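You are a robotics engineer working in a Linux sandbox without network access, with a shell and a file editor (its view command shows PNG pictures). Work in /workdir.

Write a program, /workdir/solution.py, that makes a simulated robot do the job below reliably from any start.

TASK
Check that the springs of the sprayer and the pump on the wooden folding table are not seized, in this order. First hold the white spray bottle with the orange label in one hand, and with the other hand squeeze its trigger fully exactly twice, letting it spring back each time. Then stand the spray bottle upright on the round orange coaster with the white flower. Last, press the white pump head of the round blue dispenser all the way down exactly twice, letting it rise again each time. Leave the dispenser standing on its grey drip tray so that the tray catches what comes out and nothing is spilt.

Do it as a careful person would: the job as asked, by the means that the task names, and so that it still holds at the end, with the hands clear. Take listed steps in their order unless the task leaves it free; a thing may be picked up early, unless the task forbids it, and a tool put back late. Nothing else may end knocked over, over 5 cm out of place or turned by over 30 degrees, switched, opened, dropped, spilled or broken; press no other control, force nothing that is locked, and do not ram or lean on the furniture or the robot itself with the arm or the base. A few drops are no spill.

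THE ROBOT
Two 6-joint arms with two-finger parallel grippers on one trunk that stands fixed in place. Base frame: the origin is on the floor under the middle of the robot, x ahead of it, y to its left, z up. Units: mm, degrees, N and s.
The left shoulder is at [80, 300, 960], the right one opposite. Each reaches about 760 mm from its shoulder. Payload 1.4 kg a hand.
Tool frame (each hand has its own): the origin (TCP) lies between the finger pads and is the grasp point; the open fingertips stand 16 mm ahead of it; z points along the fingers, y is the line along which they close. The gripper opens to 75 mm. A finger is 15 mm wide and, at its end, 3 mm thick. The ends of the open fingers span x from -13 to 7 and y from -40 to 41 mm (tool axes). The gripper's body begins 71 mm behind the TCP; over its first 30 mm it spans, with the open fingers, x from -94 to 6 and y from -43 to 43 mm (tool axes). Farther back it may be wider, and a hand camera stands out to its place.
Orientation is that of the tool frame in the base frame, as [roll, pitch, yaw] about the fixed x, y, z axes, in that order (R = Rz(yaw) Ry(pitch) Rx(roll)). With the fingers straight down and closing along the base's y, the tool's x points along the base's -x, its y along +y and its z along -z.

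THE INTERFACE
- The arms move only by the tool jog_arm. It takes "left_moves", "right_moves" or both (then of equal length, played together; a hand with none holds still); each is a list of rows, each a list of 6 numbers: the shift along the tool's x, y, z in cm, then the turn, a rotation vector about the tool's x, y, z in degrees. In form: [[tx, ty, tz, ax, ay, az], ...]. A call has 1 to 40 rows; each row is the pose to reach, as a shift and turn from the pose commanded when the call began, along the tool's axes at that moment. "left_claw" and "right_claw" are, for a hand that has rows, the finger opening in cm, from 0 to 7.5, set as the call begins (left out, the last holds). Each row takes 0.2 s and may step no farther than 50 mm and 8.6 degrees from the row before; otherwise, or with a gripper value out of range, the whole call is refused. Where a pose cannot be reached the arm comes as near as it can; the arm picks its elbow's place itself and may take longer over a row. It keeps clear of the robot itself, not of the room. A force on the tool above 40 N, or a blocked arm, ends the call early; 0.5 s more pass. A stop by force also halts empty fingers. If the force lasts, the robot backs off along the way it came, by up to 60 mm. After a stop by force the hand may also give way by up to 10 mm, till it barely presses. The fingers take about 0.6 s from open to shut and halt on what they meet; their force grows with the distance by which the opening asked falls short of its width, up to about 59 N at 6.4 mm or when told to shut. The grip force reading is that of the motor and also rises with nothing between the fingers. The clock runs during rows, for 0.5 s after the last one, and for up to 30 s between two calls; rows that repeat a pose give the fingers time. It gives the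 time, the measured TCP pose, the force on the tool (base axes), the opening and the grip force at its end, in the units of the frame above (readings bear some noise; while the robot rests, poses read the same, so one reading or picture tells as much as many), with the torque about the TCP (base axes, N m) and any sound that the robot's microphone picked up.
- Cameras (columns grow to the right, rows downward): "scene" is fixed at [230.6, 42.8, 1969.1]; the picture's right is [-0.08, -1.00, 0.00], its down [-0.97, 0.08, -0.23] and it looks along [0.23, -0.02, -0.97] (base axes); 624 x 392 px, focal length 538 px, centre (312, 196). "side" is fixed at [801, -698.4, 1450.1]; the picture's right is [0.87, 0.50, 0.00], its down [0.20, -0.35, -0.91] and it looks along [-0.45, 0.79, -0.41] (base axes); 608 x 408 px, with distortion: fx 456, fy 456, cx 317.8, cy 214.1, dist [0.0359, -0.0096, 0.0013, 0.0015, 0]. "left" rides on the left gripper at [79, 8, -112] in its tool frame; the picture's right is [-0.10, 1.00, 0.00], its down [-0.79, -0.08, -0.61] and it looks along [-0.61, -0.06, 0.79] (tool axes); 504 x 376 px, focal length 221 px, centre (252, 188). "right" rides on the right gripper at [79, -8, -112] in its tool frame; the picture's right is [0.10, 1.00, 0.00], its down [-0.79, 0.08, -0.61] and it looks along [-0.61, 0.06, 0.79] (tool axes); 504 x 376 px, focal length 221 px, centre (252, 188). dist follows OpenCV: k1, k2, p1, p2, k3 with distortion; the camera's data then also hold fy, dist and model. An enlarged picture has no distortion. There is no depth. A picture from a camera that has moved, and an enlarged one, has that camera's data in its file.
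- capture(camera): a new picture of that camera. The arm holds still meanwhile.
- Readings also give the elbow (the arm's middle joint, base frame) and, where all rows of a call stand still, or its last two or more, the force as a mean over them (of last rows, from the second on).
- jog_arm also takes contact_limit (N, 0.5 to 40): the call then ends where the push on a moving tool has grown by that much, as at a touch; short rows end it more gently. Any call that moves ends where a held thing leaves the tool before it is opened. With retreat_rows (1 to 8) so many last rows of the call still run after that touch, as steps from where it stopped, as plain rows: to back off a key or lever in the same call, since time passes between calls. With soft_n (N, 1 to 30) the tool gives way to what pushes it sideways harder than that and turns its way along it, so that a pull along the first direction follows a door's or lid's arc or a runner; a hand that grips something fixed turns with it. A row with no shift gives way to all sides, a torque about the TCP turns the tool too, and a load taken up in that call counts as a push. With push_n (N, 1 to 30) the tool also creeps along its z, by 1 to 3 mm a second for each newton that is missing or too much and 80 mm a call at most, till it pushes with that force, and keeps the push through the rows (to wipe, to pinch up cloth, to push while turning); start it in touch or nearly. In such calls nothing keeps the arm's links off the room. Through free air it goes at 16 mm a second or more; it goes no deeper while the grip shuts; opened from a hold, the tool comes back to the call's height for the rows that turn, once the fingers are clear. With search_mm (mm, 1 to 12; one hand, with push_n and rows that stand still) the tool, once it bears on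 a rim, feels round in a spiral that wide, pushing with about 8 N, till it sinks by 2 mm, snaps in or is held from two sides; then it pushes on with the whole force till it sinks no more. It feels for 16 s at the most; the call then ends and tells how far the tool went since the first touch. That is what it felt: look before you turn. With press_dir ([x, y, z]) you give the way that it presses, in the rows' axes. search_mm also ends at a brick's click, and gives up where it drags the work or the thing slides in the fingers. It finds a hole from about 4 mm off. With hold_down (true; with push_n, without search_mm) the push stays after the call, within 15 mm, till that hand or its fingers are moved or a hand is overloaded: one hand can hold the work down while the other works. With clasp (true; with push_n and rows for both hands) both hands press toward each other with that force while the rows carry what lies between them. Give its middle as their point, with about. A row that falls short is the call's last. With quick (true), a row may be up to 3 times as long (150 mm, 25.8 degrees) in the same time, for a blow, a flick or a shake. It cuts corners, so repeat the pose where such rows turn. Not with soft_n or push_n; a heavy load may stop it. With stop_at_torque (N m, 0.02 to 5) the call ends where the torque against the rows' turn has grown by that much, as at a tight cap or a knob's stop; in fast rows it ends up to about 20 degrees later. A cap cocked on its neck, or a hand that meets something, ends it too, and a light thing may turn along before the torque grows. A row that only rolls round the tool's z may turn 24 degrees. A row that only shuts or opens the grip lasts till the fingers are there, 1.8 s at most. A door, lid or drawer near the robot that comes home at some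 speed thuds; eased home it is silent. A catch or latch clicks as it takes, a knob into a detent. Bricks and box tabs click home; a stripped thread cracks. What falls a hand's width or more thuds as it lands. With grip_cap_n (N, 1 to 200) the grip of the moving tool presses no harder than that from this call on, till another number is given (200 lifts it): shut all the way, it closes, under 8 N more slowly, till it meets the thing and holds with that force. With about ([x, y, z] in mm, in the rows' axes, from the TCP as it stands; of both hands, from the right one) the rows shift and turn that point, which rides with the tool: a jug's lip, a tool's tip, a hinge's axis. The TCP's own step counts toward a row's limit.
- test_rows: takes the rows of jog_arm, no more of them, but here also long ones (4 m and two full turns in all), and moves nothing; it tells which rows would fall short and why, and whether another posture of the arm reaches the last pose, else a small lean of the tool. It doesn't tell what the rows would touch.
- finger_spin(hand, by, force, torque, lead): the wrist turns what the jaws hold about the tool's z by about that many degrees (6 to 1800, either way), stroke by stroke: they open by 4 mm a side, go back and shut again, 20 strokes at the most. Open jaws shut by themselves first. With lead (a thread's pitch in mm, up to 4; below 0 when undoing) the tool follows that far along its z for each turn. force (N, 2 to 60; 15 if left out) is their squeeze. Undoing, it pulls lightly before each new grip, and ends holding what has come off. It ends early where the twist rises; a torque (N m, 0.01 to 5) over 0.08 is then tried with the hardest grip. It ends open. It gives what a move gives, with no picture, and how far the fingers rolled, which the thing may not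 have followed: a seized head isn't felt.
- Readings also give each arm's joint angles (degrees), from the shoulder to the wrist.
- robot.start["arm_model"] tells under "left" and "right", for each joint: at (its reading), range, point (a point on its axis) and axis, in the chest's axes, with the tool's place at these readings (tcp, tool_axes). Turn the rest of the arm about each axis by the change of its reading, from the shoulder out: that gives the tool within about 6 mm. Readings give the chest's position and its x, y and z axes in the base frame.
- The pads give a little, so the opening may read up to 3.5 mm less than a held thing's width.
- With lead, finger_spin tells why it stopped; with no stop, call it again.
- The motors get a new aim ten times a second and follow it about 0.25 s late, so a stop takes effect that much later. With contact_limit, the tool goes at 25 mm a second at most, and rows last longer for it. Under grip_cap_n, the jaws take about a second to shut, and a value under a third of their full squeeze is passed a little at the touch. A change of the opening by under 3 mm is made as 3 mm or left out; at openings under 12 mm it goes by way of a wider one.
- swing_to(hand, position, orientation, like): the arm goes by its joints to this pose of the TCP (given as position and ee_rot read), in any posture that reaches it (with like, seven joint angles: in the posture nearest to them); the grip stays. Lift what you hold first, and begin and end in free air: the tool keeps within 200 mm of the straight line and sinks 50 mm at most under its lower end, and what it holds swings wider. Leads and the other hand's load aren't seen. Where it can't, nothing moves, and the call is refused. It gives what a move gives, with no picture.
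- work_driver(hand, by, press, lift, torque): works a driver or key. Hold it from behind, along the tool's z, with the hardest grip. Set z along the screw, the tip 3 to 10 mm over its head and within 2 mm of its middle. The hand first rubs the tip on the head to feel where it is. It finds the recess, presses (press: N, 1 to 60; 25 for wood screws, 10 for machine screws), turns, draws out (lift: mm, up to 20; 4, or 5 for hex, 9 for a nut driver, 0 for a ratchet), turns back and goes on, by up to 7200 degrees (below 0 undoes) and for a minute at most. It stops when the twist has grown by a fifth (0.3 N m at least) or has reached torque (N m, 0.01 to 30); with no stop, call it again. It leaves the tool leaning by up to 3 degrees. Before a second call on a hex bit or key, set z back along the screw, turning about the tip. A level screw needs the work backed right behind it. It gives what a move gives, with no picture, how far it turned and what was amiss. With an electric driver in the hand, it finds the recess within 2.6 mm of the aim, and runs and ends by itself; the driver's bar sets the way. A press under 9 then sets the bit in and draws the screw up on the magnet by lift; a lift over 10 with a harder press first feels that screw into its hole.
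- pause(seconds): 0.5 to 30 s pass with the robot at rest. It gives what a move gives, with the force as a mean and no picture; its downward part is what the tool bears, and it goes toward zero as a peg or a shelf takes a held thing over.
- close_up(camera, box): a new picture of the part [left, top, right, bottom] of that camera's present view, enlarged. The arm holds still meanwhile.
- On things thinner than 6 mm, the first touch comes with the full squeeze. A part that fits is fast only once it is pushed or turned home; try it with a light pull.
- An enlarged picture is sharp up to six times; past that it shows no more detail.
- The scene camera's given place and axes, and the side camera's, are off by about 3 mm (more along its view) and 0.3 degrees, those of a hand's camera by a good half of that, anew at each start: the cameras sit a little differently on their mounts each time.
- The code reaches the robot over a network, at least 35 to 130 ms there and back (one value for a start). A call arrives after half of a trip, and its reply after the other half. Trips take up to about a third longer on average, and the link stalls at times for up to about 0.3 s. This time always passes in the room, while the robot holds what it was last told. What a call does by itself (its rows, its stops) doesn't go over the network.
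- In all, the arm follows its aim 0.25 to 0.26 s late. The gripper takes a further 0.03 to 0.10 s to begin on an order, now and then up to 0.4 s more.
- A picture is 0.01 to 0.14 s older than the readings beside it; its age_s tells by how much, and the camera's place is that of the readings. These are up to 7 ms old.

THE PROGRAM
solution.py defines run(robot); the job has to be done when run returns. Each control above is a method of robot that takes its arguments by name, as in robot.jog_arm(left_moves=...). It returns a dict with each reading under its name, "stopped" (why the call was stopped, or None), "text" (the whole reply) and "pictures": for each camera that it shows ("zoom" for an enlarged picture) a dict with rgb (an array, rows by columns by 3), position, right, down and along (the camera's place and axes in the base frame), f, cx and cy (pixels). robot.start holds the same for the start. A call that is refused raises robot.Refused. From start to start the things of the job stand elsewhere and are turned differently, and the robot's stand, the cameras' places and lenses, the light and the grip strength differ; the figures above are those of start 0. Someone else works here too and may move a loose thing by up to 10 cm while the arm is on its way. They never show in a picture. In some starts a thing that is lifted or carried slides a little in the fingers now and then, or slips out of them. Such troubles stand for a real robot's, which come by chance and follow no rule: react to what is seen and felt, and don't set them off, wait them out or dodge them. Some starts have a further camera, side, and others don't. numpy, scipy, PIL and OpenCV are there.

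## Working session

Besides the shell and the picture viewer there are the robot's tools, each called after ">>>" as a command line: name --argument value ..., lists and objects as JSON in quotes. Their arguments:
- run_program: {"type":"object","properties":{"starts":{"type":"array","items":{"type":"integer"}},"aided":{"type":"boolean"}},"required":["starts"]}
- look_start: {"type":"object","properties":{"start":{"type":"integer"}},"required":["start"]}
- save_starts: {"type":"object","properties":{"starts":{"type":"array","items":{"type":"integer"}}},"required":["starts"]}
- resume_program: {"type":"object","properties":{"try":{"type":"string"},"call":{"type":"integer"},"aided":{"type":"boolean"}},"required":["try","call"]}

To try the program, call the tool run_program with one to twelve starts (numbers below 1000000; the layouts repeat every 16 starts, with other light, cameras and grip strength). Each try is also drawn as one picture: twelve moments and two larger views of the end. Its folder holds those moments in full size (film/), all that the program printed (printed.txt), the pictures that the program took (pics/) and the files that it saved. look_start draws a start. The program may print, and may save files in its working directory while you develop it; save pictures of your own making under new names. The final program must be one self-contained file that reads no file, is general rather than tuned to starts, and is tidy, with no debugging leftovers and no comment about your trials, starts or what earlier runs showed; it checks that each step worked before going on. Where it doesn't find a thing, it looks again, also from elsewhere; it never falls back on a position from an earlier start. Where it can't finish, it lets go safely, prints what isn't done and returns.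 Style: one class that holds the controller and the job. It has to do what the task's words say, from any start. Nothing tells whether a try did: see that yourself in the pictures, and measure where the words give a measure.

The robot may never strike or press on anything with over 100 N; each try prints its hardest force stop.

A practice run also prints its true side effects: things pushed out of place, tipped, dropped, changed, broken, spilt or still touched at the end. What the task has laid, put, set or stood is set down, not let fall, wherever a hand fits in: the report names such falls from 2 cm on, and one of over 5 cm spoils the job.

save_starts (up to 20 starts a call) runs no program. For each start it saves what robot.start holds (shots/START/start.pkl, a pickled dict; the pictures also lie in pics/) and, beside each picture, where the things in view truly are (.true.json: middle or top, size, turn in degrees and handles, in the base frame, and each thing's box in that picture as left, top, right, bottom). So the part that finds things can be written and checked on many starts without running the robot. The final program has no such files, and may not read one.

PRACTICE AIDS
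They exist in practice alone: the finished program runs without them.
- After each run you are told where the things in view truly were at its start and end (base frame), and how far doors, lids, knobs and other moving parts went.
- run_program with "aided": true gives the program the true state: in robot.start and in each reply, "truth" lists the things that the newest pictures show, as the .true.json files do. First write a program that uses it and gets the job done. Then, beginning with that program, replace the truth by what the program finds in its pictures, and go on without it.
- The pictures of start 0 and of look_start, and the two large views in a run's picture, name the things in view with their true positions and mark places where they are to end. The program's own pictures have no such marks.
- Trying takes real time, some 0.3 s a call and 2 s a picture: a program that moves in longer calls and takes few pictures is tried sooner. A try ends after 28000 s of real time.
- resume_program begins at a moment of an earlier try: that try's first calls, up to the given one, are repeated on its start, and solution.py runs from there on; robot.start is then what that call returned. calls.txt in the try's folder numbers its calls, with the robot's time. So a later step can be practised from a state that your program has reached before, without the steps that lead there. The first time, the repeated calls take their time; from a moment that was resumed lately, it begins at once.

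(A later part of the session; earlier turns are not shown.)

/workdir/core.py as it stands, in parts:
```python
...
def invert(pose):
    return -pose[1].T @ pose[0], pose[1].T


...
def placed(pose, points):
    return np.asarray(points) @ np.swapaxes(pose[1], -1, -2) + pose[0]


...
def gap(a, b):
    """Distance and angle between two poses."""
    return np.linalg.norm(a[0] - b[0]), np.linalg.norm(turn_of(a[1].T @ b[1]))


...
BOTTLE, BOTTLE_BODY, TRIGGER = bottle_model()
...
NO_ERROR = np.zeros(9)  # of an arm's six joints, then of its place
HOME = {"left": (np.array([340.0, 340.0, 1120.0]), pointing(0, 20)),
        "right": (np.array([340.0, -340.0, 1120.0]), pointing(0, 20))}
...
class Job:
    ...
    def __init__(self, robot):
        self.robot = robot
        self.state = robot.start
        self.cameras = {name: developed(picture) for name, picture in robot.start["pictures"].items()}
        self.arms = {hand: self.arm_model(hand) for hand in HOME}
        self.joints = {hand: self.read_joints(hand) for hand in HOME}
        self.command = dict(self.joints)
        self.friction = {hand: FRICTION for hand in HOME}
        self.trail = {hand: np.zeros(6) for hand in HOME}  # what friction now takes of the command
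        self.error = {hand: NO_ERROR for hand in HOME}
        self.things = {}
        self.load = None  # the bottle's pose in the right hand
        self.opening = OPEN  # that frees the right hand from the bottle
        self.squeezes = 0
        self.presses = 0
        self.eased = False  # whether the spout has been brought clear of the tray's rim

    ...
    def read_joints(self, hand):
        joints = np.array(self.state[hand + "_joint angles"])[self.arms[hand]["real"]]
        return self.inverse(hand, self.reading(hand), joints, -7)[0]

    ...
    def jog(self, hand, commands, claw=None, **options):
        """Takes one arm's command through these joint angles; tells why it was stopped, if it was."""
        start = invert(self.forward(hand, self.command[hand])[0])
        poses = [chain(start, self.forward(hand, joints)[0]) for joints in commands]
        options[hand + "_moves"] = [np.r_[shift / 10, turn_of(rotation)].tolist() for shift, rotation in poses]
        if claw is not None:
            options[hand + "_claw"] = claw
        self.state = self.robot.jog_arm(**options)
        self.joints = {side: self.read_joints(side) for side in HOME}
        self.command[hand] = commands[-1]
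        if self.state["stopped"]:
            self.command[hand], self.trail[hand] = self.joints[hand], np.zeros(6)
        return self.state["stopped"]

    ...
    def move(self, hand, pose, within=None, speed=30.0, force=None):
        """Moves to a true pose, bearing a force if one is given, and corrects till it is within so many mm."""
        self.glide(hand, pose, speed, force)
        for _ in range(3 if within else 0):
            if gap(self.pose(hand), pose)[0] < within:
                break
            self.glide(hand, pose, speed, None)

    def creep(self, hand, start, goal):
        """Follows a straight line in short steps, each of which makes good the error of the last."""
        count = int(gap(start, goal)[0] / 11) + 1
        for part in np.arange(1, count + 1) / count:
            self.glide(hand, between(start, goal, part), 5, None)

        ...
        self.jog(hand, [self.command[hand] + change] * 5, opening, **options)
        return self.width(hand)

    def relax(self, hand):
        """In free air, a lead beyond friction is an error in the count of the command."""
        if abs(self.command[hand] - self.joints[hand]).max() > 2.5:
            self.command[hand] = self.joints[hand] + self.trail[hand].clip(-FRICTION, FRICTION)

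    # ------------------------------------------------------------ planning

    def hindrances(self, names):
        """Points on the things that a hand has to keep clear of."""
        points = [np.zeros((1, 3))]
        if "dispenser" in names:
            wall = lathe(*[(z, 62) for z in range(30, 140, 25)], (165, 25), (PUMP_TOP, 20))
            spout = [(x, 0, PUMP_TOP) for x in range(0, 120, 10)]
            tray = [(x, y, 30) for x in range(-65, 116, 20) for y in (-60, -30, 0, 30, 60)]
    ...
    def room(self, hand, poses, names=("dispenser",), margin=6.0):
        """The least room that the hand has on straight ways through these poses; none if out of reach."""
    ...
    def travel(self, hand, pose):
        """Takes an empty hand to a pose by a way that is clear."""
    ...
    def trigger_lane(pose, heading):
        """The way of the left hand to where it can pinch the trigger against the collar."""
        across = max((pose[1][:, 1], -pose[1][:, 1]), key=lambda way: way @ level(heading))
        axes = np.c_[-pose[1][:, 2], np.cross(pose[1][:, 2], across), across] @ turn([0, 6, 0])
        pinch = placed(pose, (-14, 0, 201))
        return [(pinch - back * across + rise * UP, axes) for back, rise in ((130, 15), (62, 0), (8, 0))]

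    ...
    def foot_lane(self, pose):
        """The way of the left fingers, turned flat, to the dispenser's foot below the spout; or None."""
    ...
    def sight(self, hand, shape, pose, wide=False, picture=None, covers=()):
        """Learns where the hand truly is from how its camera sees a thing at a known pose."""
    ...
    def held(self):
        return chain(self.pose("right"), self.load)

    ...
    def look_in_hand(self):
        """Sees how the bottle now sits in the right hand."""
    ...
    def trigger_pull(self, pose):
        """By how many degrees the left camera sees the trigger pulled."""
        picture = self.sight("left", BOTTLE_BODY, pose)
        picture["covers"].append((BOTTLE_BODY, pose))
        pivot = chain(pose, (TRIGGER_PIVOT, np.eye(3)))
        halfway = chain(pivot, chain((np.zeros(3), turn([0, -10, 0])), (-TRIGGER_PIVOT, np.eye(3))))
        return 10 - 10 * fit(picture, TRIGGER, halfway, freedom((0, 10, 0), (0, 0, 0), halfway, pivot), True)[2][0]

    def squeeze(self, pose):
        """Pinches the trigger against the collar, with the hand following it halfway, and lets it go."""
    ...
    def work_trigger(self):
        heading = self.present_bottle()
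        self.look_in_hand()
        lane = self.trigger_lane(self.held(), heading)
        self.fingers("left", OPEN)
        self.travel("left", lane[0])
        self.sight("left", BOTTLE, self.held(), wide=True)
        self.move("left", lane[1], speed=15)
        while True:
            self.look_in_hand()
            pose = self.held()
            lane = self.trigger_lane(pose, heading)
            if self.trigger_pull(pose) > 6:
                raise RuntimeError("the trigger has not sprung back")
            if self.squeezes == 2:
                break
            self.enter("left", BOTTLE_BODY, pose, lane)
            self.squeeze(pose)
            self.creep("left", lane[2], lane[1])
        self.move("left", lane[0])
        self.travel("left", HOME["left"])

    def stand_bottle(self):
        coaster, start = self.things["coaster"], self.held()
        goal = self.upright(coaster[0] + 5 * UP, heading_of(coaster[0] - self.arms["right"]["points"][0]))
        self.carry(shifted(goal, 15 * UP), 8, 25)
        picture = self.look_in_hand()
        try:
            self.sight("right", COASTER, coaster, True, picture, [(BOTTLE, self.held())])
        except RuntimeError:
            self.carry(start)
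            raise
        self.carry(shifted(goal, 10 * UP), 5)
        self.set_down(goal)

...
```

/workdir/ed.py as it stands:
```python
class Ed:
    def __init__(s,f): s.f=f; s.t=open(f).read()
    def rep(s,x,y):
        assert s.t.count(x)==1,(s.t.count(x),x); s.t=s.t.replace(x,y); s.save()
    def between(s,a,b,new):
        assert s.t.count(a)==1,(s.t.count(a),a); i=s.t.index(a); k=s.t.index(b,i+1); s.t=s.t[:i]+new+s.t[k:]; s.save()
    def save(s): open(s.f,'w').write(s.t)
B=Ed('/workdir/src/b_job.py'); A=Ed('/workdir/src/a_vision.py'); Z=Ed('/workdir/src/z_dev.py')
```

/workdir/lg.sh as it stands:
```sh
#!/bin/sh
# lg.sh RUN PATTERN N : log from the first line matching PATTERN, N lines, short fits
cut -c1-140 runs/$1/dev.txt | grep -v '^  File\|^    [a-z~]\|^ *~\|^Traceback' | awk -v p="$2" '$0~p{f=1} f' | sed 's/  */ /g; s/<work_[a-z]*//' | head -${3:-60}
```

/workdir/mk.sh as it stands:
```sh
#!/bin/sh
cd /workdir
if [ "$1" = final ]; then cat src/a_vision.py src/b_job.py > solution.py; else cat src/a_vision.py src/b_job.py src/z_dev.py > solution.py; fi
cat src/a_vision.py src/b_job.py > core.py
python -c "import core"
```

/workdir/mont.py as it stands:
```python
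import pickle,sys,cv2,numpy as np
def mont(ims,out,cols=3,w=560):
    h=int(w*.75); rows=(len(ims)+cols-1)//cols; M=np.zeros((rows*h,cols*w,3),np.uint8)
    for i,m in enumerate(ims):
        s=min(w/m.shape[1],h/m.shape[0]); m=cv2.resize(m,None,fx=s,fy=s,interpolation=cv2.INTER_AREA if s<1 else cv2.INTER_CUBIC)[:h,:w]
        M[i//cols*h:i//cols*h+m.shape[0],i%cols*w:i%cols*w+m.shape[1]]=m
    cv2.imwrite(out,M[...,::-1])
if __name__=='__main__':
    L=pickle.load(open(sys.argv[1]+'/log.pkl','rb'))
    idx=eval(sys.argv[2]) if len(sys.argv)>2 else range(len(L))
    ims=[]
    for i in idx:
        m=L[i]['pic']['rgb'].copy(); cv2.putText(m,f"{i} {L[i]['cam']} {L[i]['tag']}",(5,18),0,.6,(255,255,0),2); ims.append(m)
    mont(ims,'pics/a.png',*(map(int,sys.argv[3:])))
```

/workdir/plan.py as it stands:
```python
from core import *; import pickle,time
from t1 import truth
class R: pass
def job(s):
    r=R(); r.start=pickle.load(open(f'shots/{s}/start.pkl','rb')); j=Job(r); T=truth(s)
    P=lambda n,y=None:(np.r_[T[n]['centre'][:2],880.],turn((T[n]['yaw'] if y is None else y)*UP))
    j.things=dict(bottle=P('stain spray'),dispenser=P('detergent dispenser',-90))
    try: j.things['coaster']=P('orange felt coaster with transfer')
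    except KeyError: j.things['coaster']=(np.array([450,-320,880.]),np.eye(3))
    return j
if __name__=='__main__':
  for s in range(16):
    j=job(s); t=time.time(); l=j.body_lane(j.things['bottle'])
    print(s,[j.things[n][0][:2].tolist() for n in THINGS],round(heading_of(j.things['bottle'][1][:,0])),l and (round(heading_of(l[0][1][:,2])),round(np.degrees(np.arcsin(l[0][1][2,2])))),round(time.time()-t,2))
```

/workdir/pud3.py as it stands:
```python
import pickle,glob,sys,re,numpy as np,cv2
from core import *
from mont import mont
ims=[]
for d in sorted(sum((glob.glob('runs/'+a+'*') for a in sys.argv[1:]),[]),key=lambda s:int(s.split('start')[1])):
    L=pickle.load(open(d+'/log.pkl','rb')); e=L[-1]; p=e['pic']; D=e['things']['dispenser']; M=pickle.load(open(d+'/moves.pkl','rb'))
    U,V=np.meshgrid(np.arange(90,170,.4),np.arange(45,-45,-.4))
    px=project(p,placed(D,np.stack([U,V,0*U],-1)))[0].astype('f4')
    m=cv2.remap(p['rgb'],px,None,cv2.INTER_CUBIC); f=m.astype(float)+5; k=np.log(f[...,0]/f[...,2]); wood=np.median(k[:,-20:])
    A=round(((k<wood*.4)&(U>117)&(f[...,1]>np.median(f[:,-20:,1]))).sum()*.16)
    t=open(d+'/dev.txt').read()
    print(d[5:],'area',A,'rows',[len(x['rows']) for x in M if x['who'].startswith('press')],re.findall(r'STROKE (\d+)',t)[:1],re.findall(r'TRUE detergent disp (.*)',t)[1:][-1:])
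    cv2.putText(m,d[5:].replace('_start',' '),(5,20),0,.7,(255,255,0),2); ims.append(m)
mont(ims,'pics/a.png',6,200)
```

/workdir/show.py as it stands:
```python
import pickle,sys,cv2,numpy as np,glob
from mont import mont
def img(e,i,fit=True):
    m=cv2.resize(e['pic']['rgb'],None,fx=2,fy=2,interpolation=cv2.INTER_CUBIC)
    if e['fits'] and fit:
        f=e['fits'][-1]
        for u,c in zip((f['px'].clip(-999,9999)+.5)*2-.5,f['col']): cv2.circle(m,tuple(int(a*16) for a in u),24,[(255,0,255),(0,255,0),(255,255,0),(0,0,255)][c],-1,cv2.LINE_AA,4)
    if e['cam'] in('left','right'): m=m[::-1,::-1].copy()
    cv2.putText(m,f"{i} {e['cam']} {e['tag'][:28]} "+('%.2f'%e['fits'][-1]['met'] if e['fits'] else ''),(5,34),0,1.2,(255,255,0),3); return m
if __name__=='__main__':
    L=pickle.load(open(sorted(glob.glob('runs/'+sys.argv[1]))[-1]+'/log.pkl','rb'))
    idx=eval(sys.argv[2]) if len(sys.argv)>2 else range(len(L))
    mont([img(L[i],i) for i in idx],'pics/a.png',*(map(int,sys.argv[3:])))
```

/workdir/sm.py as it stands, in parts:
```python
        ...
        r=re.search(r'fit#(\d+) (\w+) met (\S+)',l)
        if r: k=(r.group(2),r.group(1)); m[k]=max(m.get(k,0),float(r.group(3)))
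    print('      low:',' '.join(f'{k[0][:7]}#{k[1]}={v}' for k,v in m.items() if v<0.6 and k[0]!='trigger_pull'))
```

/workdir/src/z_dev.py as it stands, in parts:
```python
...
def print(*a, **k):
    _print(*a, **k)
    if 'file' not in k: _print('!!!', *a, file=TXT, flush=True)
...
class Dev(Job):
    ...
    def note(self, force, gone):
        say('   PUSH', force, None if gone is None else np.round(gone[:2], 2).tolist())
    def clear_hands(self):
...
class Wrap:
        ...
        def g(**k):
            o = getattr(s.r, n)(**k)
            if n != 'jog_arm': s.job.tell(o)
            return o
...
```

```bash
cd /workdir && python - <<'E'
from ed import *
B.rep('''        self.joints = {side: self.read_joints(side) for side in HOME}
        self.command[hand] = commands[-1]
        if self.state["stopped"]:
            self.command[hand], self.trail[hand] = self.joints[hand], np.zeros(6)
''','''        before, self.joints = self.joints, {side: self.read_joints(side) for side in HOME}
        self.command[hand] = commands[-1]
        if self.state["stopped"]:  # a stop sets the commands of both arms to where they are
            self.command = {**before, hand: self.joints[hand]}
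            self.trail, self.astray = {side: np.zeros(6) for side in HOME}, set(HOME)
''')
B.between('    def relax(self, hand):','    # ------------------------------------------------------------ planning','''    def relax(self, hand):
        """In free air, sets the command anew to where the hand is, if its count may have gone astray."""
        if self.load is None and (hand in self.astray or abs(self.command[hand] - self.joints[hand]).max() > 2.5):
            self.astray.discard(hand)
            position, orientation, like = (self.state[hand + key] for key in ("_position", "_ee_rot", "_joint angles"))
            self.state = self.robot.swing_to(hand=hand, position=position, orientation=orientation, like=like)
            self.command[hand], self.trail[hand] = self.joints[hand], np.zeros(6)
            self.joints = {side: self.read_joints(side) for side in HOME}

''')
B.rep('''        self.error = {hand: NO_ERROR for hand in HOME}
''','''        self.error = {hand: NO_ERROR for hand in HOME}
        self.astray = set()  # the hands whose command is known only roughly
''')
B.rep('((130, 15), (62, 0), (8, 0))','((130, 15), (75, 0), (39, 0), (8, 0))')
B.between('''        self.move("left", lane[1], speed=15)
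        while True:
            self.look_in_hand()''','    def stand_bottle','''        self.move("left", lane[1], speed=15)
        self.sight("left", BOTTLE, self.held())
        self.creep("left", lane[1], lane[2])
        for _ in range(7):
            self.look_in_hand()
            pose = self.held()
            lane = self.trigger_lane(pose, heading)
            if self.trigger_pull(pose) > 6:
                raise RuntimeError("the trigger has not sprung back")
            if self.squeezes == 2:
                self.move("left", lane[0], speed=15)
                self.travel("left", HOME["left"])
                return
            self.move("left", lane[2], 2, speed=5)
            self.creep("left", lane[2], lane[3])
            self.sight("left", BOTTLE_BODY, pose)
            self.note(0, placed(invert(pose), self.pose("left")[0]) - (-14, 0, 201))
            if gap(self.pose("left"), lane[3])[0] < 6:
                self.squeeze(pose)
            self.creep("left", lane[3], lane[2])
        raise RuntimeError("the left fingers do not get round the trigger")

''')
Z.rep("np.round(gone[:2], 2)","np.round(gone, 2)")
E
./mk.sh; sed -i 's/^        if r: k=/        if r: k=/' sm.py; cat >> sm.py <<'E'
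    P=[(float(l.split()[1]),eval(l.split(None,2)[2])) for l in L if l.startswith('   PUSH')]
    print('      in:',[np.round(g,0).astype(int).tolist() for f,g in P if f==0],'nudge',[(f,g and g[:2]) for f,g in P if f>0][-1:],'maxdrift',max([abs(g[1]) for f,g in P if f>0 and g] or [0]),'disp',last('detergent disp'),'tray',last('odds and ends ')[:12])
E
sed -i '1s/$/,numpy as np/' sm.py
python - <<'E'
from plan import *
for s in range(16):
    j=job(s); j.things['bottle']=(j.things['coaster'][0],np.eye(3)); l=j.foot_lane(j.things['dispenser'])
    print(s,l and round(-np.degrees(np.arcsin(l[0][1][2,2]))),l and round(j.room('left',l,('bottle',),5)),end=' | ')
E
python t8.py | cut -c1-110
```

```text
0 32 94 | 1 32 329 | 2 32 310 | 3 32 306 | 4 32 254 | 5 32 74 | 6 32 197 | 7 32 318 | 8 32 285 | 9 32 277 | 10 32 253 | 11 32 308 | 12 32 238 | 13 32 228 | 14 32 191 | 15 32 193 | 0  body 73 present 55 [0. 0.] carry room 123 pump h-45 F26.1 0.9
1 turn -30 [0. 0.] body 64 present 55 [0. 0.] carry room 122 pump h-60 F26.3 1.4
2  body 51 present 55 [-20.   0.] carry room 126 pump h-55 F20.9 1.1
3  body 45 present 65 [0. 0.] carry room 81 pump h-60 F25.2 0.9
4  body 39 present 55 [0. 0.] carry room 132 pump h-50 F26.3 0.9
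5  body 6 present 65 [  0. -20.] carry room 72 pump h-50 F27.1 0.9
6  body 7 present 65 [-60. -20.] carry room 73 pump h-55 F26.2 0.9
7  body 3 present 55 [0. 0.] carry room 137 pump h-45 F26.1 0.9
8 turn 20 [-20. -40.] body -25 present 55 [0. 0.] carry room 152 pump h-40 F18.7 2.4
9  body -23 present 55 [0. 0.] carry room 122 pump h-45 F26.3 0.9
10 turn -20 [-40.   0.] body 83 present 55 [0. 0.] carry room 75 pump h-50 F26.2 1.4
11  body -10 present 55 [0. 0.] carry room 143 pump h-50 F26.1 0.9
12 turn -10 [0. 0.] body 66 present 55 [0. 0.] carry room 164 pump h-60 F26.9 1.0
13  body 23 present 65 [0. 0.] carry room 75 pump h-50 F21.4 0.9
14 turn 30 [0. 0.] body -17 present 55 [0. 0.] carry room 100 pump h-55 F26.4 1.3
15  body 47 present 75 [0. 0.] carry room 110 pump h-60 F26.8 0.9
```

>>> run_program --starts '[21,23,18,24,29,27]' --aided true

```text
start 21: the program ran to its end; ended at 197 s after 186 calls; force stops 0; side effects: none; picture: runs/026_start21/film.png
truly, at the start (base frame, mm): stain spray middle [537.0, 22.0, 1015.0], turned 6.0 degrees; stain spray trigger middle [500.0, 18.0, 1105.0], turned to -0.0 degrees (shut 0.0, open 20.0); orange felt coaster with transfer middle [457.0, -80.0, 882.0], turned 177.0 degrees; detergent pump middle [559.0, 177.0, 1076.0], slid to -0.0 (shut 0.0, open 18.0); odds and ends tray middle [559.0, 175.0, 895.0], turned 90.0 degrees; detergent dispenser middle [559.0, 200.0, 980.0], turned 0.0 degrees; kitchen scale tare button middle [653.0, -285.0, 899.0], slid to -0.0 (shut 0.0, open 2.0); stain brush middle [659.0, 340.0, 897.0], turned -80.0 degrees; stain kit drawer middle [647.0, 360.0, 750.0], slid to 0.0 (shut 0.0, open 336.0); sponge middle [659.0, 470.0, 896.0]; blue washcloth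 middle [543.0, -602.0, 883.0], its own corners [[436.0, -505.0, 883.0], [444.0, -703.0, 883.0], [643.0, -695.0, 884.0], [635.0, -498.0, 884.0]], 100% lying open; kitchen scale middle [739.0, -230.0, 889.0], turned -90.0 degrees; sock drawer middle [647.0, -80.0, 750.0], slid to -0.0 (shut 0.0, open 336.0); spare pacs drawer middle [647.0, -520.0, 750.0], slid to 0.0 (shut 0.0, open 336.0); dosing cup middle [769.0, 510.0, 910.0], turned -90.0 degrees; brass door key middle [835.0, 345.0, 881.0], turned -70.0 degrees
truly, at the end (base frame, mm): stain spray middle [460.0, -77.0, 1020.0], turned 29.0 degrees; stain spray trigger middle [427.0, -95.0, 1110.0], turned to -0.0 degrees (shut 0.0, open 20.0); orange felt coaster with transfer middle [457.0, -80.0, 882.0], turned 177.0 degrees; detergent pump middle [559.0, 187.0, 1076.0], slid to -0.0 (shut 0.0, open 18.0); detergent dispenser middle [559.0, 209.0, 980.0], turned 0.0 degrees; odds and ends tray middle [559.0, 177.0, 895.0], turned 90.0 degrees; stain brush middle [659.0, 340.0, 897.0], turned -80.0 degrees; kitchen scale tare button middle [653.0, -285.0, 899.0], slid to -0.0 (shut 0.0, open 2.0); sponge middle [659.0, 470.0, 896.0]; blue washcloth middle [543.0, -602.0, 883.0], its own corners [[436.0, -505.0, 883.0], [444.0, -703.0, 883.0], [643.0, -695.0, 884.0], [635.0, -498.0, 884.0]], 100% lying open
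truly, parts that move: stain spray trigger turns from 0 (shut) to 20 (open) degrees: -0 at the start, -0 to 20 on the way, -0 at the end; detergent pump slides from 0 (shut) to 18 (open) mm: -0 at the start, -0 to 18 on the way, -0 at the end; kitchen scale tare button slides from 0 (shut) to 2 (open) mm: -0 at the start, -0 to -0 on the way, -0 at the end; stain kit drawer slides from 0 (shut) to 336 (open) mm: 0 at the start, 0 to 0 on the way, 0 at the end; sock drawer slides from 0 (shut) to 336 (open) mm: -0 at the start, -0 to -0 on the way, -0 at the end; spare pacs drawer slides from 0 (shut) to 336 (open) mm: 0 at the start, 0 to 0 on the way, 0 at the end; clothes peg leg turns from 0 (shut) to 22 (open) degrees: -0 at the start, -0 to -0 on the way, -0 at the end; clothes peg leg turns from 0 (shut) to 22 (open) degrees: -0 at the start, -0 to -0 on the way, -0 at the end
The job is done.

start 23: the program ran to its end; ended at 883 s after 890 calls; force stops 0; side effects: none; picture: runs/026_start23/film.png
truly, at the start (base frame, mm): stain spray middle [508.0, -79.0, 1015.0], turned 3.0 degrees; stain spray trigger middle [471.0, -81.0, 1105.0], turned to -0.0 degrees (shut 0.0, open 20.0); orange felt coaster with transfer middle [444.0, -324.0, 882.0], turned -112.0 degrees; detergent pump middle [537.0, 177.0, 1076.0], slid to -0.0 (shut 0.0, open 18.0); odds and ends tray middle [537.0, 175.0, 895.0], turned 90.0 degrees; detergent dispenser middle [537.0, 200.0, 980.0], turned 0.0 degrees; kitchen scale tare button middle [631.0, -285.0, 899.0], slid to -0.0 (shut 0.0, open 2.0); stain kit drawer middle [597.0, 360.0, 750.0], slid to 0.0 (shut 0.0, open 336.0); stain brush middle [637.0, 340.0, 897.0], turned -80.0 degrees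; blue washcloth middle [493.0, -602.0, 883.0], its own corners [[386.0, -505.0, 883.0], [394.0, -703.0, 883.0], [593.0, -695.0, 884.0], [585.0, -498.0, 884.0]], 100% lying open; sponge middle [637.0, 470.0, 896.0]; spare pacs drawer middle [597.0, -520.0, 750.0], slid to 0.0 (shut 0.0, open 336.0); sock drawer middle [597.0, -80.0, 750.0], slid to -0.0 (shut 0.0, open 336.0); kitchen scale middle [717.0, -230.0, 889.0], turned -90.0 degrees
truly, at the end (base frame, mm): stain spray middle [448.0, -325.0, 1020.0], turned -4.0 degrees; stain spray trigger middle [411.0, -322.0, 1110.0], turned to -0.0 degrees (shut 0.0, open 20.0); orange felt coaster with transfer middle [444.0, -324.0, 882.0], turned -112.0 degrees; detergent pump middle [537.0, 192.0, 1076.0], slid to -0.0 (shut 0.0, open 18.0); detergent dispenser middle [538.0, 215.0, 980.0], turned -2.0 degrees; odds and ends tray middle [537.0, 179.0, 895.0], turned 90.0 degrees; kitchen scale tare button middle [631.0, -285.0, 899.0], slid to -0.0 (shut 0.0, open 2.0); stain brush middle [637.0, 340.0, 897.0], turned -80.0 degrees; blue washcloth middle [493.0, -602.0, 883.0], its own corners [[386.0, -505.0, 883.0], [394.0, -703.0, 883.0], [593.0, -695.0, 884.0], [585.0, -498.0, 884.0]], 100% lying open; sponge middle [637.0, 470.0, 896.0]
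truly, parts that move: stain spray trigger turns from 0 (shut) to 20 (open) degrees: -0 at the start, -0 to 20 on the way, -0 at the end; detergent pump slides from 0 (shut) to 18 (open) mm: -0 at the start, -0 to 18 on the way, -0 at the end; kitchen scale tare button slides from 0 (shut) to 2 (open) mm: -0 at the start, -0 to -0 on the way, -0 at the end; stain kit drawer slides from 0 (shut) to 336 (open) mm: 0 at the start, 0 to 0 on the way, 0 at the end; spare pacs drawer slides from 0 (shut) to 336 (open) mm: 0 at the start, 0 to 0 on the way, 0 at the end; sock drawer slides from 0 (shut) to 336 (open) mm: -0 at the start, -0 to -0 on the way, -0 at the end; clothes peg leg turns from 0 (shut) to 22 (open) degrees: -0 at the start, -0 to -0 on the way, -0 at the end; clothes peg leg turns from 0 (shut) to 22 (open) degrees: -0 at the start, -0 to -0 on the way, -0 at the end
Trying again: the left fingers do not get round the trigger.
Trying again: the bottle is not in the right hand as it was.
Trying again: the left fingers do not get round the trigger.
Trying again: the left fingers do not get round the trigger.
Trying again: the left fingers do not get round the trigger.
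Trying again: the left fingers do not get round the trigger.
Trying again: the left fingers do not get round the trigger.
The job is done.

start 18: the program ran to its end; ended at 256 s after 224 calls; force stops 0; side effects: coaster was pushed out of place; picture: runs/026_start18/film.png
truly, at the start (base frame, mm): stain spray middle [637.0, -140.0, 1015.0], turned 51.0 degrees; stain spray trigger middle [614.0, -168.0, 1105.0], turned to -0.0 degrees (shut 0.0, open 20.0); orange felt coaster with transfer middle [627.0, -390.0, 882.0], turned 11.0 degrees; detergent pump middle [670.0, 101.0, 1076.0], slid to -0.0 (shut 0.0, open 18.0); stain kit drawer middle [697.0, 360.0, 750.0], slid to 0.0 (shut 0.0, open 336.0); detergent dispenser middle [670.0, 124.0, 980.0], turned 0.0 degrees; odds and ends tray middle [670.0, 99.0, 895.0], turned 90.0 degrees; blue washcloth middle [593.0, -602.0, 883.0], its own corners [[486.0, -505.0, 883.0], [494.0, -703.0, 883.0], [693.0, -695.0, 884.0], [685.0, -498.0, 884.0]], 100% lying open; kitchen scale tare button middle [764.0, -361.0, 899.0], slid to -0.0 (shut 0.0, open 2.0); stain brush middle [770.0, 264.0, 897.0], turned -80.0 degrees; sponge middle [770.0, 394.0, 896.0]; spare pacs drawer middle [697.0, -520.0, 750.0], slid to 0.0 (shut 0.0, open 336.0); sock drawer middle [697.0, -80.0, 750.0], slid to -0.0 (shut 0.0, open 336.0)
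truly, at the end (base frame, mm): stain spray middle [635.0, -443.0, 1020.0], turned -14.0 degrees; stain spray trigger middle [599.0, -434.0, 1110.0], turned to -0.0 degrees (shut 0.0, open 20.0); orange felt coaster with transfer middle [632.0, -444.0, 882.0], turned 11.0 degrees; detergent pump middle [671.0, 119.0, 1076.0], slid to -0.0 (shut 0.0, open 18.0); detergent dispenser middle [670.0, 142.0, 980.0], turned 2.0 degrees; blue washcloth middle [593.0, -602.0, 883.0], its own corners [[486.0, -505.0, 883.0], [494.0, -703.0, 883.0], [693.0, -695.0, 884.0], [685.0, -498.0, 884.0]], 100% lying open
truly, parts that move: stain spray trigger turns from 0 (shut) to 20 (open) degrees: -0 at the start, -0 to 20 on the way, -0 at the end; detergent pump slides from 0 (shut) to 18 (open) mm: -0 at the start, -0 to 18 on the way, -0 at the end; stain kit drawer slides from 0 (shut) to 336 (open) mm: 0 at the start, 0 to 0 on the way, 0 at the end; kitchen scale tare button slides from 0 (shut) to 2 (open) mm: -0 at the start, -0 to -0 on the way, -0 at the end; spare pacs drawer slides from 0 (shut) to 336 (open) mm: 0 at the start, 0 to 0 on the way, 0 at the end; sock drawer slides from 0 (shut) to 336 (open) mm: -0 at the start, -0 to -0 on the way, -0 at the end; clothes peg leg turns from 0 (shut) to 22 (open) degrees: -0 at the start, -0 to -0 on the way, -0 at the end; clothes peg leg turns from 0 (shut) to 22 (open) degrees: -0 at the start, -0 to -0 on the way, -0 at the end
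Trying again: the right hand does not see what it is going to.
The job is done.

start 24: the program ran to its end; ended at 735 s after 658 calls; force stops 0; side effects: none; picture: runs/026_start24/film.png
truly, at the start (base frame, mm): stain spray middle [638.0, 5.0, 1015.0], turned 135.0 degrees; stain spray trigger middle [663.0, -21.0, 1105.0], turned to -0.0 degrees (shut 0.0, open 20.0); orange felt coaster with transfer middle [585.0, -251.0, 882.0], turned -31.0 degrees; detergent pump middle [720.0, 217.0, 1076.0], slid to -0.0 (shut 0.0, open 18.0); blue washcloth middle [643.0, -502.0, 883.0], its own corners [[536.0, -405.0, 883.0], [544.0, -603.0, 883.0], [743.0, -595.0, 884.0], [735.0, -398.0, 884.0]], 100% lying open; odds and ends tray middle [720.0, 215.0, 895.0], turned 90.0 degrees; detergent dispenser middle [720.0, 240.0, 980.0], turned 0.0 degrees; spare pacs drawer middle [747.0, -420.0, 750.0], slid to 0.0 (shut 0.0, open 336.0); stain kit drawer middle [747.0, 460.0, 750.0], slid to 0.0 (shut 0.0, open 336.0); kitchen scale tare button middle [814.0, -245.0, 899.0], slid to -0.0 (shut 0.0, open 2.0); stain brush middle [820.0, 380.0, 897.0], turned -80.0 degrees
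truly, at the end (base frame, mm): stain spray middle [642.0, -8.0, 1015.0], turned 53.0 degrees; stain spray trigger middle [620.0, -37.0, 1105.0], turned to -0.0 degrees (shut 0.0, open 20.0); orange felt coaster with transfer middle [585.0, -251.0, 882.0], turned -31.0 degrees; detergent pump middle [720.0, 217.0, 1076.0], slid to -0.0 (shut 0.0, open 18.0); detergent dispenser middle [720.0, 240.0, 980.0], turned 0.0 degrees; blue washcloth middle [643.0, -502.0, 883.0], its own corners [[536.0, -405.0, 883.0], [544.0, -603.0, 883.0], [743.0, -595.0, 884.0], [735.0, -398.0, 884.0]], 100% lying open
truly, parts that move: stain spray trigger turns from 0 (shut) to 20 (open) degrees: -0 at the start, -0 to 20 on the way, -0 at the end; detergent pump slides from 0 (shut) to 18 (open) mm: -0 at the start, -0 to -0 on the way, -0 at the end; spare pacs drawer slides from 0 (shut) to 336 (open) mm: 0 at the start, 0 to 0 on the way, 0 at the end; stain kit drawer slides from 0 (shut) to 336 (open) mm: 0 at the start, 0 to 0 on the way, 0 at the end; kitchen scale tare button slides from 0 (shut) to 2 (open) mm: -0 at the start, -0 to -0 on the way, -0 at the end; sock drawer slides from 0 (shut) to 336 (open) mm: -0 at the start, -0 to -0 on the way, -0 at the end; clothes peg leg turns from 0 (shut) to 22 (open) degrees: -0 at the start, -0 to -0 on the way, -0 at the end; clothes peg leg turns from 0 (shut) to 22 (open) degrees: -0 at the start, -0 to -0 on the way, -0 at the end
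Trying again: the left hand does not see what it is going to.
Trying again: the left hand does not see what it is going to.
Trying again: the left hand does not see what it is going to.
Trying again: the left hand does not see what it is going to.
Trying again: the left hand does not see what it is going to.
Trying again: the left hand does not see what it is going to.
Trying again: the left hand does not see what it is going to.
Trying again: the left hand does not see what it is going to.
Trying again: the left hand does not see what it is going to.
Trying again: the left hand does not see what it is going to.
Trying again: the left hand does not see what it is going to.
Not done: squeezing the trigger twice, standing the bottle on the coaster, pressing the pump twice

start 29: the program ran to its end; ended at 192 s after 174 calls; force stops 0; side effects: none; picture: runs/026_start29/film.png
truly, at the start (base frame, mm): stain spray middle [654.0, -33.0, 1015.0], turned 23.0 degrees; stain spray trigger middle [620.0, -47.0, 1105.0], turned to -0.0 degrees (shut 0.0, open 20.0); orange felt coaster with transfer middle [520.0, -262.0, 882.0], turned -52.0 degrees; detergent pump middle [670.0, 149.0, 1076.0], slid to -0.0 (shut 0.0, open 18.0); detergent dispenser middle [670.0, 172.0, 980.0], turned 0.0 degrees; odds and ends tray middle [670.0, 147.0, 895.0], turned 90.0 degrees; stain kit drawer middle [697.0, 360.0, 750.0], slid to 0.0 (shut 0.0, open 336.0); blue washcloth middle [593.0, -602.0, 883.0], its own corners [[486.0, -505.0, 883.0], [494.0, -703.0, 883.0], [693.0, -695.0, 884.0], [685.0, -498.0, 884.0]], 100% lying open; kitchen scale tare button middle [764.0, -313.0, 899.0], slid to -0.0 (shut 0.0, open 2.0); stain brush middle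 [770.0, 312.0, 897.0], turned -80.0 degrees; spare pacs drawer middle [697.0, -520.0, 750.0], slid to 0.0 (shut 0.0, open 336.0); sponge middle [770.0, 442.0, 896.0]; sock drawer middle [697.0, -80.0, 750.0], slid to -0.0 (shut 0.0, open 336.0)
truly, at the end (base frame, mm): stain spray middle [522.0, -260.0, 1020.0], turned 5.0 degrees; stain spray trigger middle [486.0, -263.0, 1110.0], turned to -0.0 degrees (shut 0.0, open 20.0); orange felt coaster with transfer middle [520.0, -262.0, 882.0], turned -52.0 degrees; detergent pump middle [670.0, 159.0, 1076.0], slid to -0.0 (shut 0.0, open 18.0); detergent dispenser middle [670.0, 181.0, 980.0], turned 0.0 degrees; blue washcloth middle [593.0, -602.0, 883.0], its own corners [[486.0, -505.0, 883.0], [494.0, -703.0, 883.0], [693.0, -695.0, 884.0], [685.0, -498.0, 884.0]], 100% lying open
truly, parts that move: stain spray trigger turns from 0 (shut) to 20 (open) degrees: -0 at the start, -0 to 20 on the way, -0 at the end; detergent pump slides from 0 (shut) to 18 (open) mm: -0 at the start, -0 to 18 on the way, -0 at the end; stain kit drawer slides from 0 (shut) to 336 (open) mm: 0 at the start, 0 to 0 on the way, 0 at the end; kitchen scale tare button slides from 0 (shut) to 2 (open) mm: -0 at the start, -0 to -0 on the way, -0 at the end; spare pacs drawer slides from 0 (shut) to 336 (open) mm: 0 at the start, 0 to 0 on the way, 0 at the end; sock drawer slides from 0 (shut) to 336 (open) mm: -0 at the start, -0 to -0 on the way, -0 at the end; clothes peg leg turns from 0 (shut) to 22 (open) degrees: -0 at the start, -0 to -0 on the way, -0 at the end; clothes peg leg turns from 0 (shut) to 22 (open) degrees: -0 at the start, -0 to -0 on the way, -0 at the end
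The job is done.

start 27: the program ran to its end; ended at 199 s after 174 calls; force stops 0; side effects: none; picture: runs/026_start27/film.png
truly, at the start (base frame, mm): stain spray middle [514.0, -21.0, 1015.0], turned 170.0 degrees; stain spray trigger middle [551.0, -28.0, 1105.0], turned to -0.0 degrees (shut 0.0, open 20.0); orange felt coaster with transfer middle [596.0, -272.0, 882.0], turned -86.0 degrees; detergent pump middle [620.0, 217.0, 1076.0], slid to -0.0 (shut 0.0, open 18.0); odds and ends tray middle [620.0, 215.0, 895.0], turned 90.0 degrees; detergent dispenser middle [620.0, 240.0, 980.0], turned 0.0 degrees; stain kit drawer middle [647.0, 360.0, 750.0], slid to 0.0 (shut 0.0, open 336.0); kitchen scale tare button middle [714.0, -245.0, 899.0], slid to -0.0 (shut 0.0, open 2.0); blue washcloth middle [543.0, -602.0, 883.0], its own corners [[436.0, -505.0, 883.0], [444.0, -703.0, 883.0], [643.0, -695.0, 884.0], [635.0, -498.0, 884.0]], 100% lying open; sock drawer middle [647.0, -80.0, 750.0], slid to -0.0 (shut 0.0, open 336.0); spare pacs drawer middle [647.0, -520.0, 750.0], slid to 0.0 (shut 0.0, open 336.0); sponge middle [720.0, 510.0, 896.0]; kitchen scale middle [800.0, -190.0, 889.0], turned -90.0 degrees; brass door key middle [835.0, 345.0, 881.0], turned -70.0 degrees
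truly, at the end (base frame, mm): stain spray middle [603.0, -270.0, 1020.0], turned -177.0 degrees; stain spray trigger middle [640.0, -268.0, 1110.0], turned to -0.0 degrees (shut 0.0, open 20.0); orange felt coaster with transfer middle [596.0, -272.0, 882.0], turned -86.0 degrees; detergent pump middle [619.0, 226.0, 1076.0], slid to -0.0 (shut 0.0, open 18.0); detergent dispenser middle [620.0, 248.0, 980.0], turned -2.0 degrees; odds and ends tray middle [620.0, 216.0, 895.0], turned 90.0 degrees; blue washcloth middle [543.0, -602.0, 883.0], its own corners [[436.0, -505.0, 883.0], [444.0, -703.0, 883.0], [643.0, -695.0, 884.0], [635.0, -498.0, 884.0]], 100% lying open; stain brush middle [720.0, 380.0, 897.0], turned -80.0 degrees; kitchen scale tare button middle [714.0, -245.0, 899.0], slid to -0.0 (shut 0.0, open 2.0)
truly, parts that move: stain spray trigger turns from 0 (shut) to 20 (open) degrees: -0 at the start, -0 to 20 on the way, -0 at the end; detergent pump slides from 0 (shut) to 18 (open) mm: -0 at the start, -0 to 18 on the way, -0 at the end; stain kit drawer slides from 0 (shut) to 336 (open) mm: 0 at the start, 0 to 0 on the way, 0 at the end; kitchen scale tare button slides from 0 (shut) to 2 (open) mm: -0 at the start, -0 to -0 on the way, -0 at the end; sock drawer slides from 0 (shut) to 336 (open) mm: -0 at the start, -0 to -0 on the way, -0 at the end; spare pacs drawer slides from 0 (shut) to 336 (open) mm: 0 at the start, 0 to 0 on the way, 0 at the end; hand crank washer lid turns from 0 (shut) to 105 (open) degrees: -0 at the start, -0 to -0 on the way, -0 at the end; hand washer crank turns from 0 (shut) to 360 (open) degrees: -0.1 at the start, -0.1 to -0.1 on the way, -0.1 at the end
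The job is done.
```

```bash
cd /workdir && python sm.py 026 | cut -c1-220; python pud3.py 026 | cut -c1-60
```

```text
026_start18 t 254.8 trig 20.0 -0.0 20.0 -0.0 w 51.4 52.1 | pull -0.8 -1.0 -1.2 -1.0 | pump 18.0 -0.0 18.0 -0.0 dep 18.5 18.7 | off 6 3 tilt 2
      !!! Trying again: the right hand does not see what it is going to.
      low: look_in#24=0.53 sight#24=0.39
      in: [[2, 7, -6], [4, 12, 0], [3, 11, -1]] nudge [(6.0, [-12.43, 0.17])] maxdrift 0.17 disp 670.0, 142.0, 980.0, 2.0, 0 tray 670.0, 102.0
026_start21 t 196.2 trig 20.0 -0.0 20.0 -0.0 w 52.6 52.6 | pull -0.3 -0.7 -0.6 | pump 18.0 -0.0 18.0 -0.0 dep 16.9 17.2 | off 2 3 tilt 0
      low: measure#3=0.18 measure#4=0.2 measure#6=0 measure#8=0.18 measure#9=0.22
      in: [[-1, 9, 1], [-2, 8, 2]] nudge [(5.75, [-9.14, -0.15])] maxdrift 0.15 disp 559.0, 209.0, 980.0, 0.0, 0 tray 559.0, 175.0
026_start23 t 882.8 trig 20.0 -0.0 20.0 -0.0 w 52.5 52.5 | pull -1.5 -1.4 -1.9 -1.7 -1.8 -1.7 -2.1 -1.3 -1.8 -1.7 -1.6 -1.7 -1.7 -1.3 -1.4 -2.0 -1.7 -1.5 -2.0 -1.8 -1.8 -1.1 -1.3 -1.3 -1.8 -1.7 -1.6 -1.7 -0.6 -1.2 -1.4 -
      !!! Trying again: the left fingers do not get round the trigger.
      !!! Trying again: the bottle is not in the right hand as it was.
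      !!! Trying again: the left fingers do not get round the trigger.
      !!! Trying again: the left fingers do not get round the trigger.
      !!! Trying again: the left fingers do not get round the trigger.
      !!! Trying again: the left fingers do not get round the trigger.
      !!! Trying again: the left fingers do not get round the trigger.
      low: look_in#40=0.33
      in: [[1, 12, -1], [-2, 15, 0], [-1, 13, -3], [-1, 15, 0], [-3, 15, -2], [0, 16, 0], [-2, 15, -1], [1, 15, 0], [-1, 15, -2], [-1, 15, -3], [-2, 15, 1], [-3, 15, -1], [-1, 16, 1], [-2, 14, 0], [1, 14, -1], [-1, 15, -
026_start24 t 735.2 trig 20.0 -0.0 w 52.2 | pull -1.3 -1.5 -1.7 -1.9 -2.5 -1.2 -2.5 -1.7 -1.4 -2.0 -2.9 -2.8 -1.8 -2.0 -2.2 -1.6 -1.6 | pump  dep  | off 57 243 tilt 0
      !!! Trying again: the left hand does not see what it is going to.
      !!! Trying again: the left hand does not see what it is going to.
      !!! Trying again: the left hand does not see what it is going to.
      !!! Trying again: the left hand does not see what it is going to.
      !!! Trying again: the left hand does not see what it is going to.
      !!! Trying again: the left hand does not see what it is going to.
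      !!! Trying again: the left hand does not see what it is going to.
      !!! Trying again: the left hand does not see what it is going to.
      !!! Trying again: the left hand does not see what it is going to.
      !!! Trying again: the left hand does not see what it is going to.
      !!! Trying again: the left hand does not see what it is going to.
      !!! Not done: squeezing the trigger twice, standing the bottle on the coaster, pressing the pump twice
      low: sight#21=0.34 sight#34=0.31 sight#47=0.32 sight#60=0.52 sight#63=0.3 sight#76=0.59 sight#79=0.3 sight#92=0.33 sight#108=0.58 sight#114=0.27 sight#127=0.33 sight#140=0.57 sight#143=0.41 sight#156=0.34 sight#169
      in: [[1, 15, 2], [1, 17, 3], [0, 12, -3], [0, 16, 1], [5, 18, -3], [0, 15, -1]] nudge [] maxdrift 0 disp 720.0, 240.0, 980.0, 0.0, 0 tray 720.0, 215.0
026_start27 t 197.8 trig 20.0 -0.0 20.0 -0.0 w 52.2 52.5 | pull -1.0 -0.9 -1.4 | pump 18.0 -0.0 18.0 -0.0 dep 18.6 18.4 | off 8 3 tilt 0
      low: 
      in: [[0, -11, -3], [-2, -10, -4]] nudge [(5.25, [-8.08, -0.23])] maxdrift 0.23 disp 620.0, 248.0, 980.0, -2.0, 0 tray 620.0, 215.0
026_start29 t 191.4 trig 20.0 -0.0 20.0 -0.0 w 51.3 52.1 | pull -0.1 -0.7 -0.6 | pump 18.0 -0.0 18.0 -0.0 dep 17.8 17.8 | off 2 2 tilt 0
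      low: 
      in: [[0, 9, -2], [3, 11, 3]] nudge [(5.5, [-9.11, 0.18])] maxdrift 0.18 disp 670.0, 181.0, 980.0, 0.0, 0 tray 670.0, 147.0
026_start18 area 986 rows [4, 8, 8, 4, 9, 8] [] ['[670.0, 14
026_start21 area 2252 rows [4, 8, 8, 4, 8, 8] [] ['[559.0, 2
026_start23 area 0 rows [4, 9, 8, 3, 8, 8] [] ['[538.0, 215.
026_start24 area 13 rows [] [] []
026_start27 area 4 rows [4, 8, 8, 3, 8, 8] [] ['[620.0, 248.
026_start29 area 204 rows [4, 8, 8, 4, 8, 8] [] ['[670.0, 18
```

View /workdir/pics/a.png

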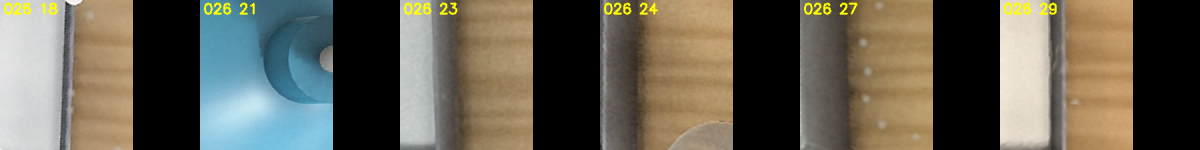

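```bash
cd /workdir && ./lg.sh 026_start23 'trigger_pull' 16 | cut -c1-120; echo; ./lg.sh 026_start18 'stand_bottle' 16 | cut -c1-120; grep -n "TRUE stain spray \[" runs/026_start18/dev.txt | head -12; python - <<'E'
import pickle,sys; sys.argv=['x']
from show import img; from mont import mont
A=pickle.load(open('runs/026_start23/log.pkl','rb')); B=pickle.load(open('runs/026_start24/log.pkl','rb')); C=pickle.load(open('runs/026_start18/log.pkl','rb'))
k=[i for i,e in enumerate(A) if 'trigger_pull' in e['tag']][1]
mont([img(A[k],k),img(A[k+1],k+1),img(B[21],21),img(C[24],24)],'pics/a.png',2,600)
E
```

```text
 fit#14 trigger_pull met 0.33 d [-28.0, -38.7, -15.7] [-9.3, 6.8, -0.0] |x| 1.2
 PULL -1.5 true -0.0
 42 47.2 L work_trigger [468.6, -67.0, 1097.4] h-36 t5.0 b-0.1 F [1, -2, -2] w 74.9 0.0 
 43 48.0 L work_trigger [466.3, -67.6, 1092.8] h-36 t5.8 b-0.1 F [2, 0, -2] w 74.9 0.0 
 44 48.9 L creep [475.7, -73.2, 1085.8] h-36 t6.9 b0.4 F [-4, 2, -1] w 74.9 0.1 
 45 50.1 L creep [482.5, -78.6, 1095.6] h-36 t5.7 b0.5 F [-2, 4, -1] w 74.9 0.0 
 46 51.3 L creep [490.7, -85.9, 1093.3] h-36 t5.6 b0.4 F [-6, 4, -2] w 74.9 0.0 
 TRUE stain spray [511.0, -83.0, 1023.0, 53.0, 3]
 fit#15 sight met 0.65 d [2.4, -3.9, 0.7] [-0.1, -0.0, -0.2] |x| 1.5
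 fit#15 sight met 0.27 d [4.1, -8.2, 14.0] [-1.5, -1.0, -0.2] |x| 2.0
 PUSH 0 [0.61, 12.15, -1.22]
 48 53.2 L fingers<squeeze [493.4, -77.2, 1092.2] h-36 t5.9 b0.5 F [-1, 0, 0] w 52.5 37.0 
 TRUE stain spray trigger 20.0
 49 54.8 L fingers<squeeze [490.5, -80.6, 1091.2] h-36 t5.9 b0.5 F [-3, 2, -2] w 74.9 0.1 
 TRUE stain spray [516.0, -77.0, 1022.0, 53.0, 7]
 TRUE stain spray trigger -0.0

 82 92.9 R stand_bottle [625.2, -389.4, 974.3] h-9 t19.9 b5.1 F [-1, 0, -6] w 56.3 29.8 
 TRUE stain spray [613.0, -385.0, 1022.0, -3.0, 4]
 TRUE orange felt co [630.0, -444.0, 883.0, 11.0, 0]
 83 93.9 R stand_bottle [625.3, -389.8, 972.3] h-9 t20.5 b2.8 F [-11, 2, -2] w 56.3 29.4 
 84 94.9 R stand_bottle [625.5, -390.5, 971.2] h-9 t20.7 b0.8 F [-10, 2, 2] w 56.3 29.7 
 85 95.9 R stand_bottle [625.9, -390.7, 969.9] h-9 t20.7 b-1.4 F [-5, 2, 6] w 56.3 29.2 
 fit#24 look_in_hand met 0.53 d [-10.5, 2.9, -0.3] [1.3, 7.0, 0.0] |x| 2.4
 fit#24 sight met 0.06 d [5.3, -6.7, 3.3] [0.6, -0.8, -1.0] |x| 0.7
 fit#24 sight met 0.39 d [2.4, -40.1, 43.7] [1.2, -3.8, -4.9] |x| 3.0
 fit#24 sight met 0.26 d [1.4, 3.2, 1.8] [0.3, -0.2, 0.2] |x| 0.8
 fit#24 sight met 0.26 d [1.4, 3.2, 1.8] [0.3, -0.2, 0.2] |x| 0.8
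 87 100.5 R stand_bottle [639.5, -157.4, 964.1] h41 t18.9 b-4.8 F [-5, -4, 5] w 56.3 29.1 
 TRUE stain spray [626.0, -161.0, 1017.0, 47.0, 5]
!!! Trying again: the right hand does not see what it is going to.
=== CLEAR
 88 102.3 R set_down<clear_hands [648.5, -163.6, 960.8] h42 t13.0 b-7.3 F [-8, -2, 12] w 56.0 28.3 
1:        TRUE stain spray [637.0, -140.0, 1015.0, 51.0, 0]
34:        TRUE stain spray [637.0, -139.0, 1025.0, 50.0, 1]
37:        TRUE stain spray [615.0, -136.0, 1018.0, 44.0, 4]
39:        TRUE stain spray [618.0, -136.0, 1024.0, 44.0, 3]
82:        TRUE stain spray [621.0, -135.0, 1023.0, 43.0, 5]
101:        TRUE stain spray [624.0, -135.0, 1023.0, 43.0, 7]
108:        TRUE stain spray [629.0, -131.0, 1022.0, 42.0, 11]
113:        TRUE stain spray [627.0, -128.0, 1023.0, 43.0, 10]
122:        TRUE stain spray [613.0, -385.0, 1022.0, -3.0, 4]
133:        TRUE stain spray [626.0, -161.0, 1017.0, 47.0, 5]
137:        TRUE stain spray [637.0, -169.0, 1015.0, 46.0, 0]
140:        TRUE stain spray [639.0, -165.0, 1015.0, 45.0, 1]
```

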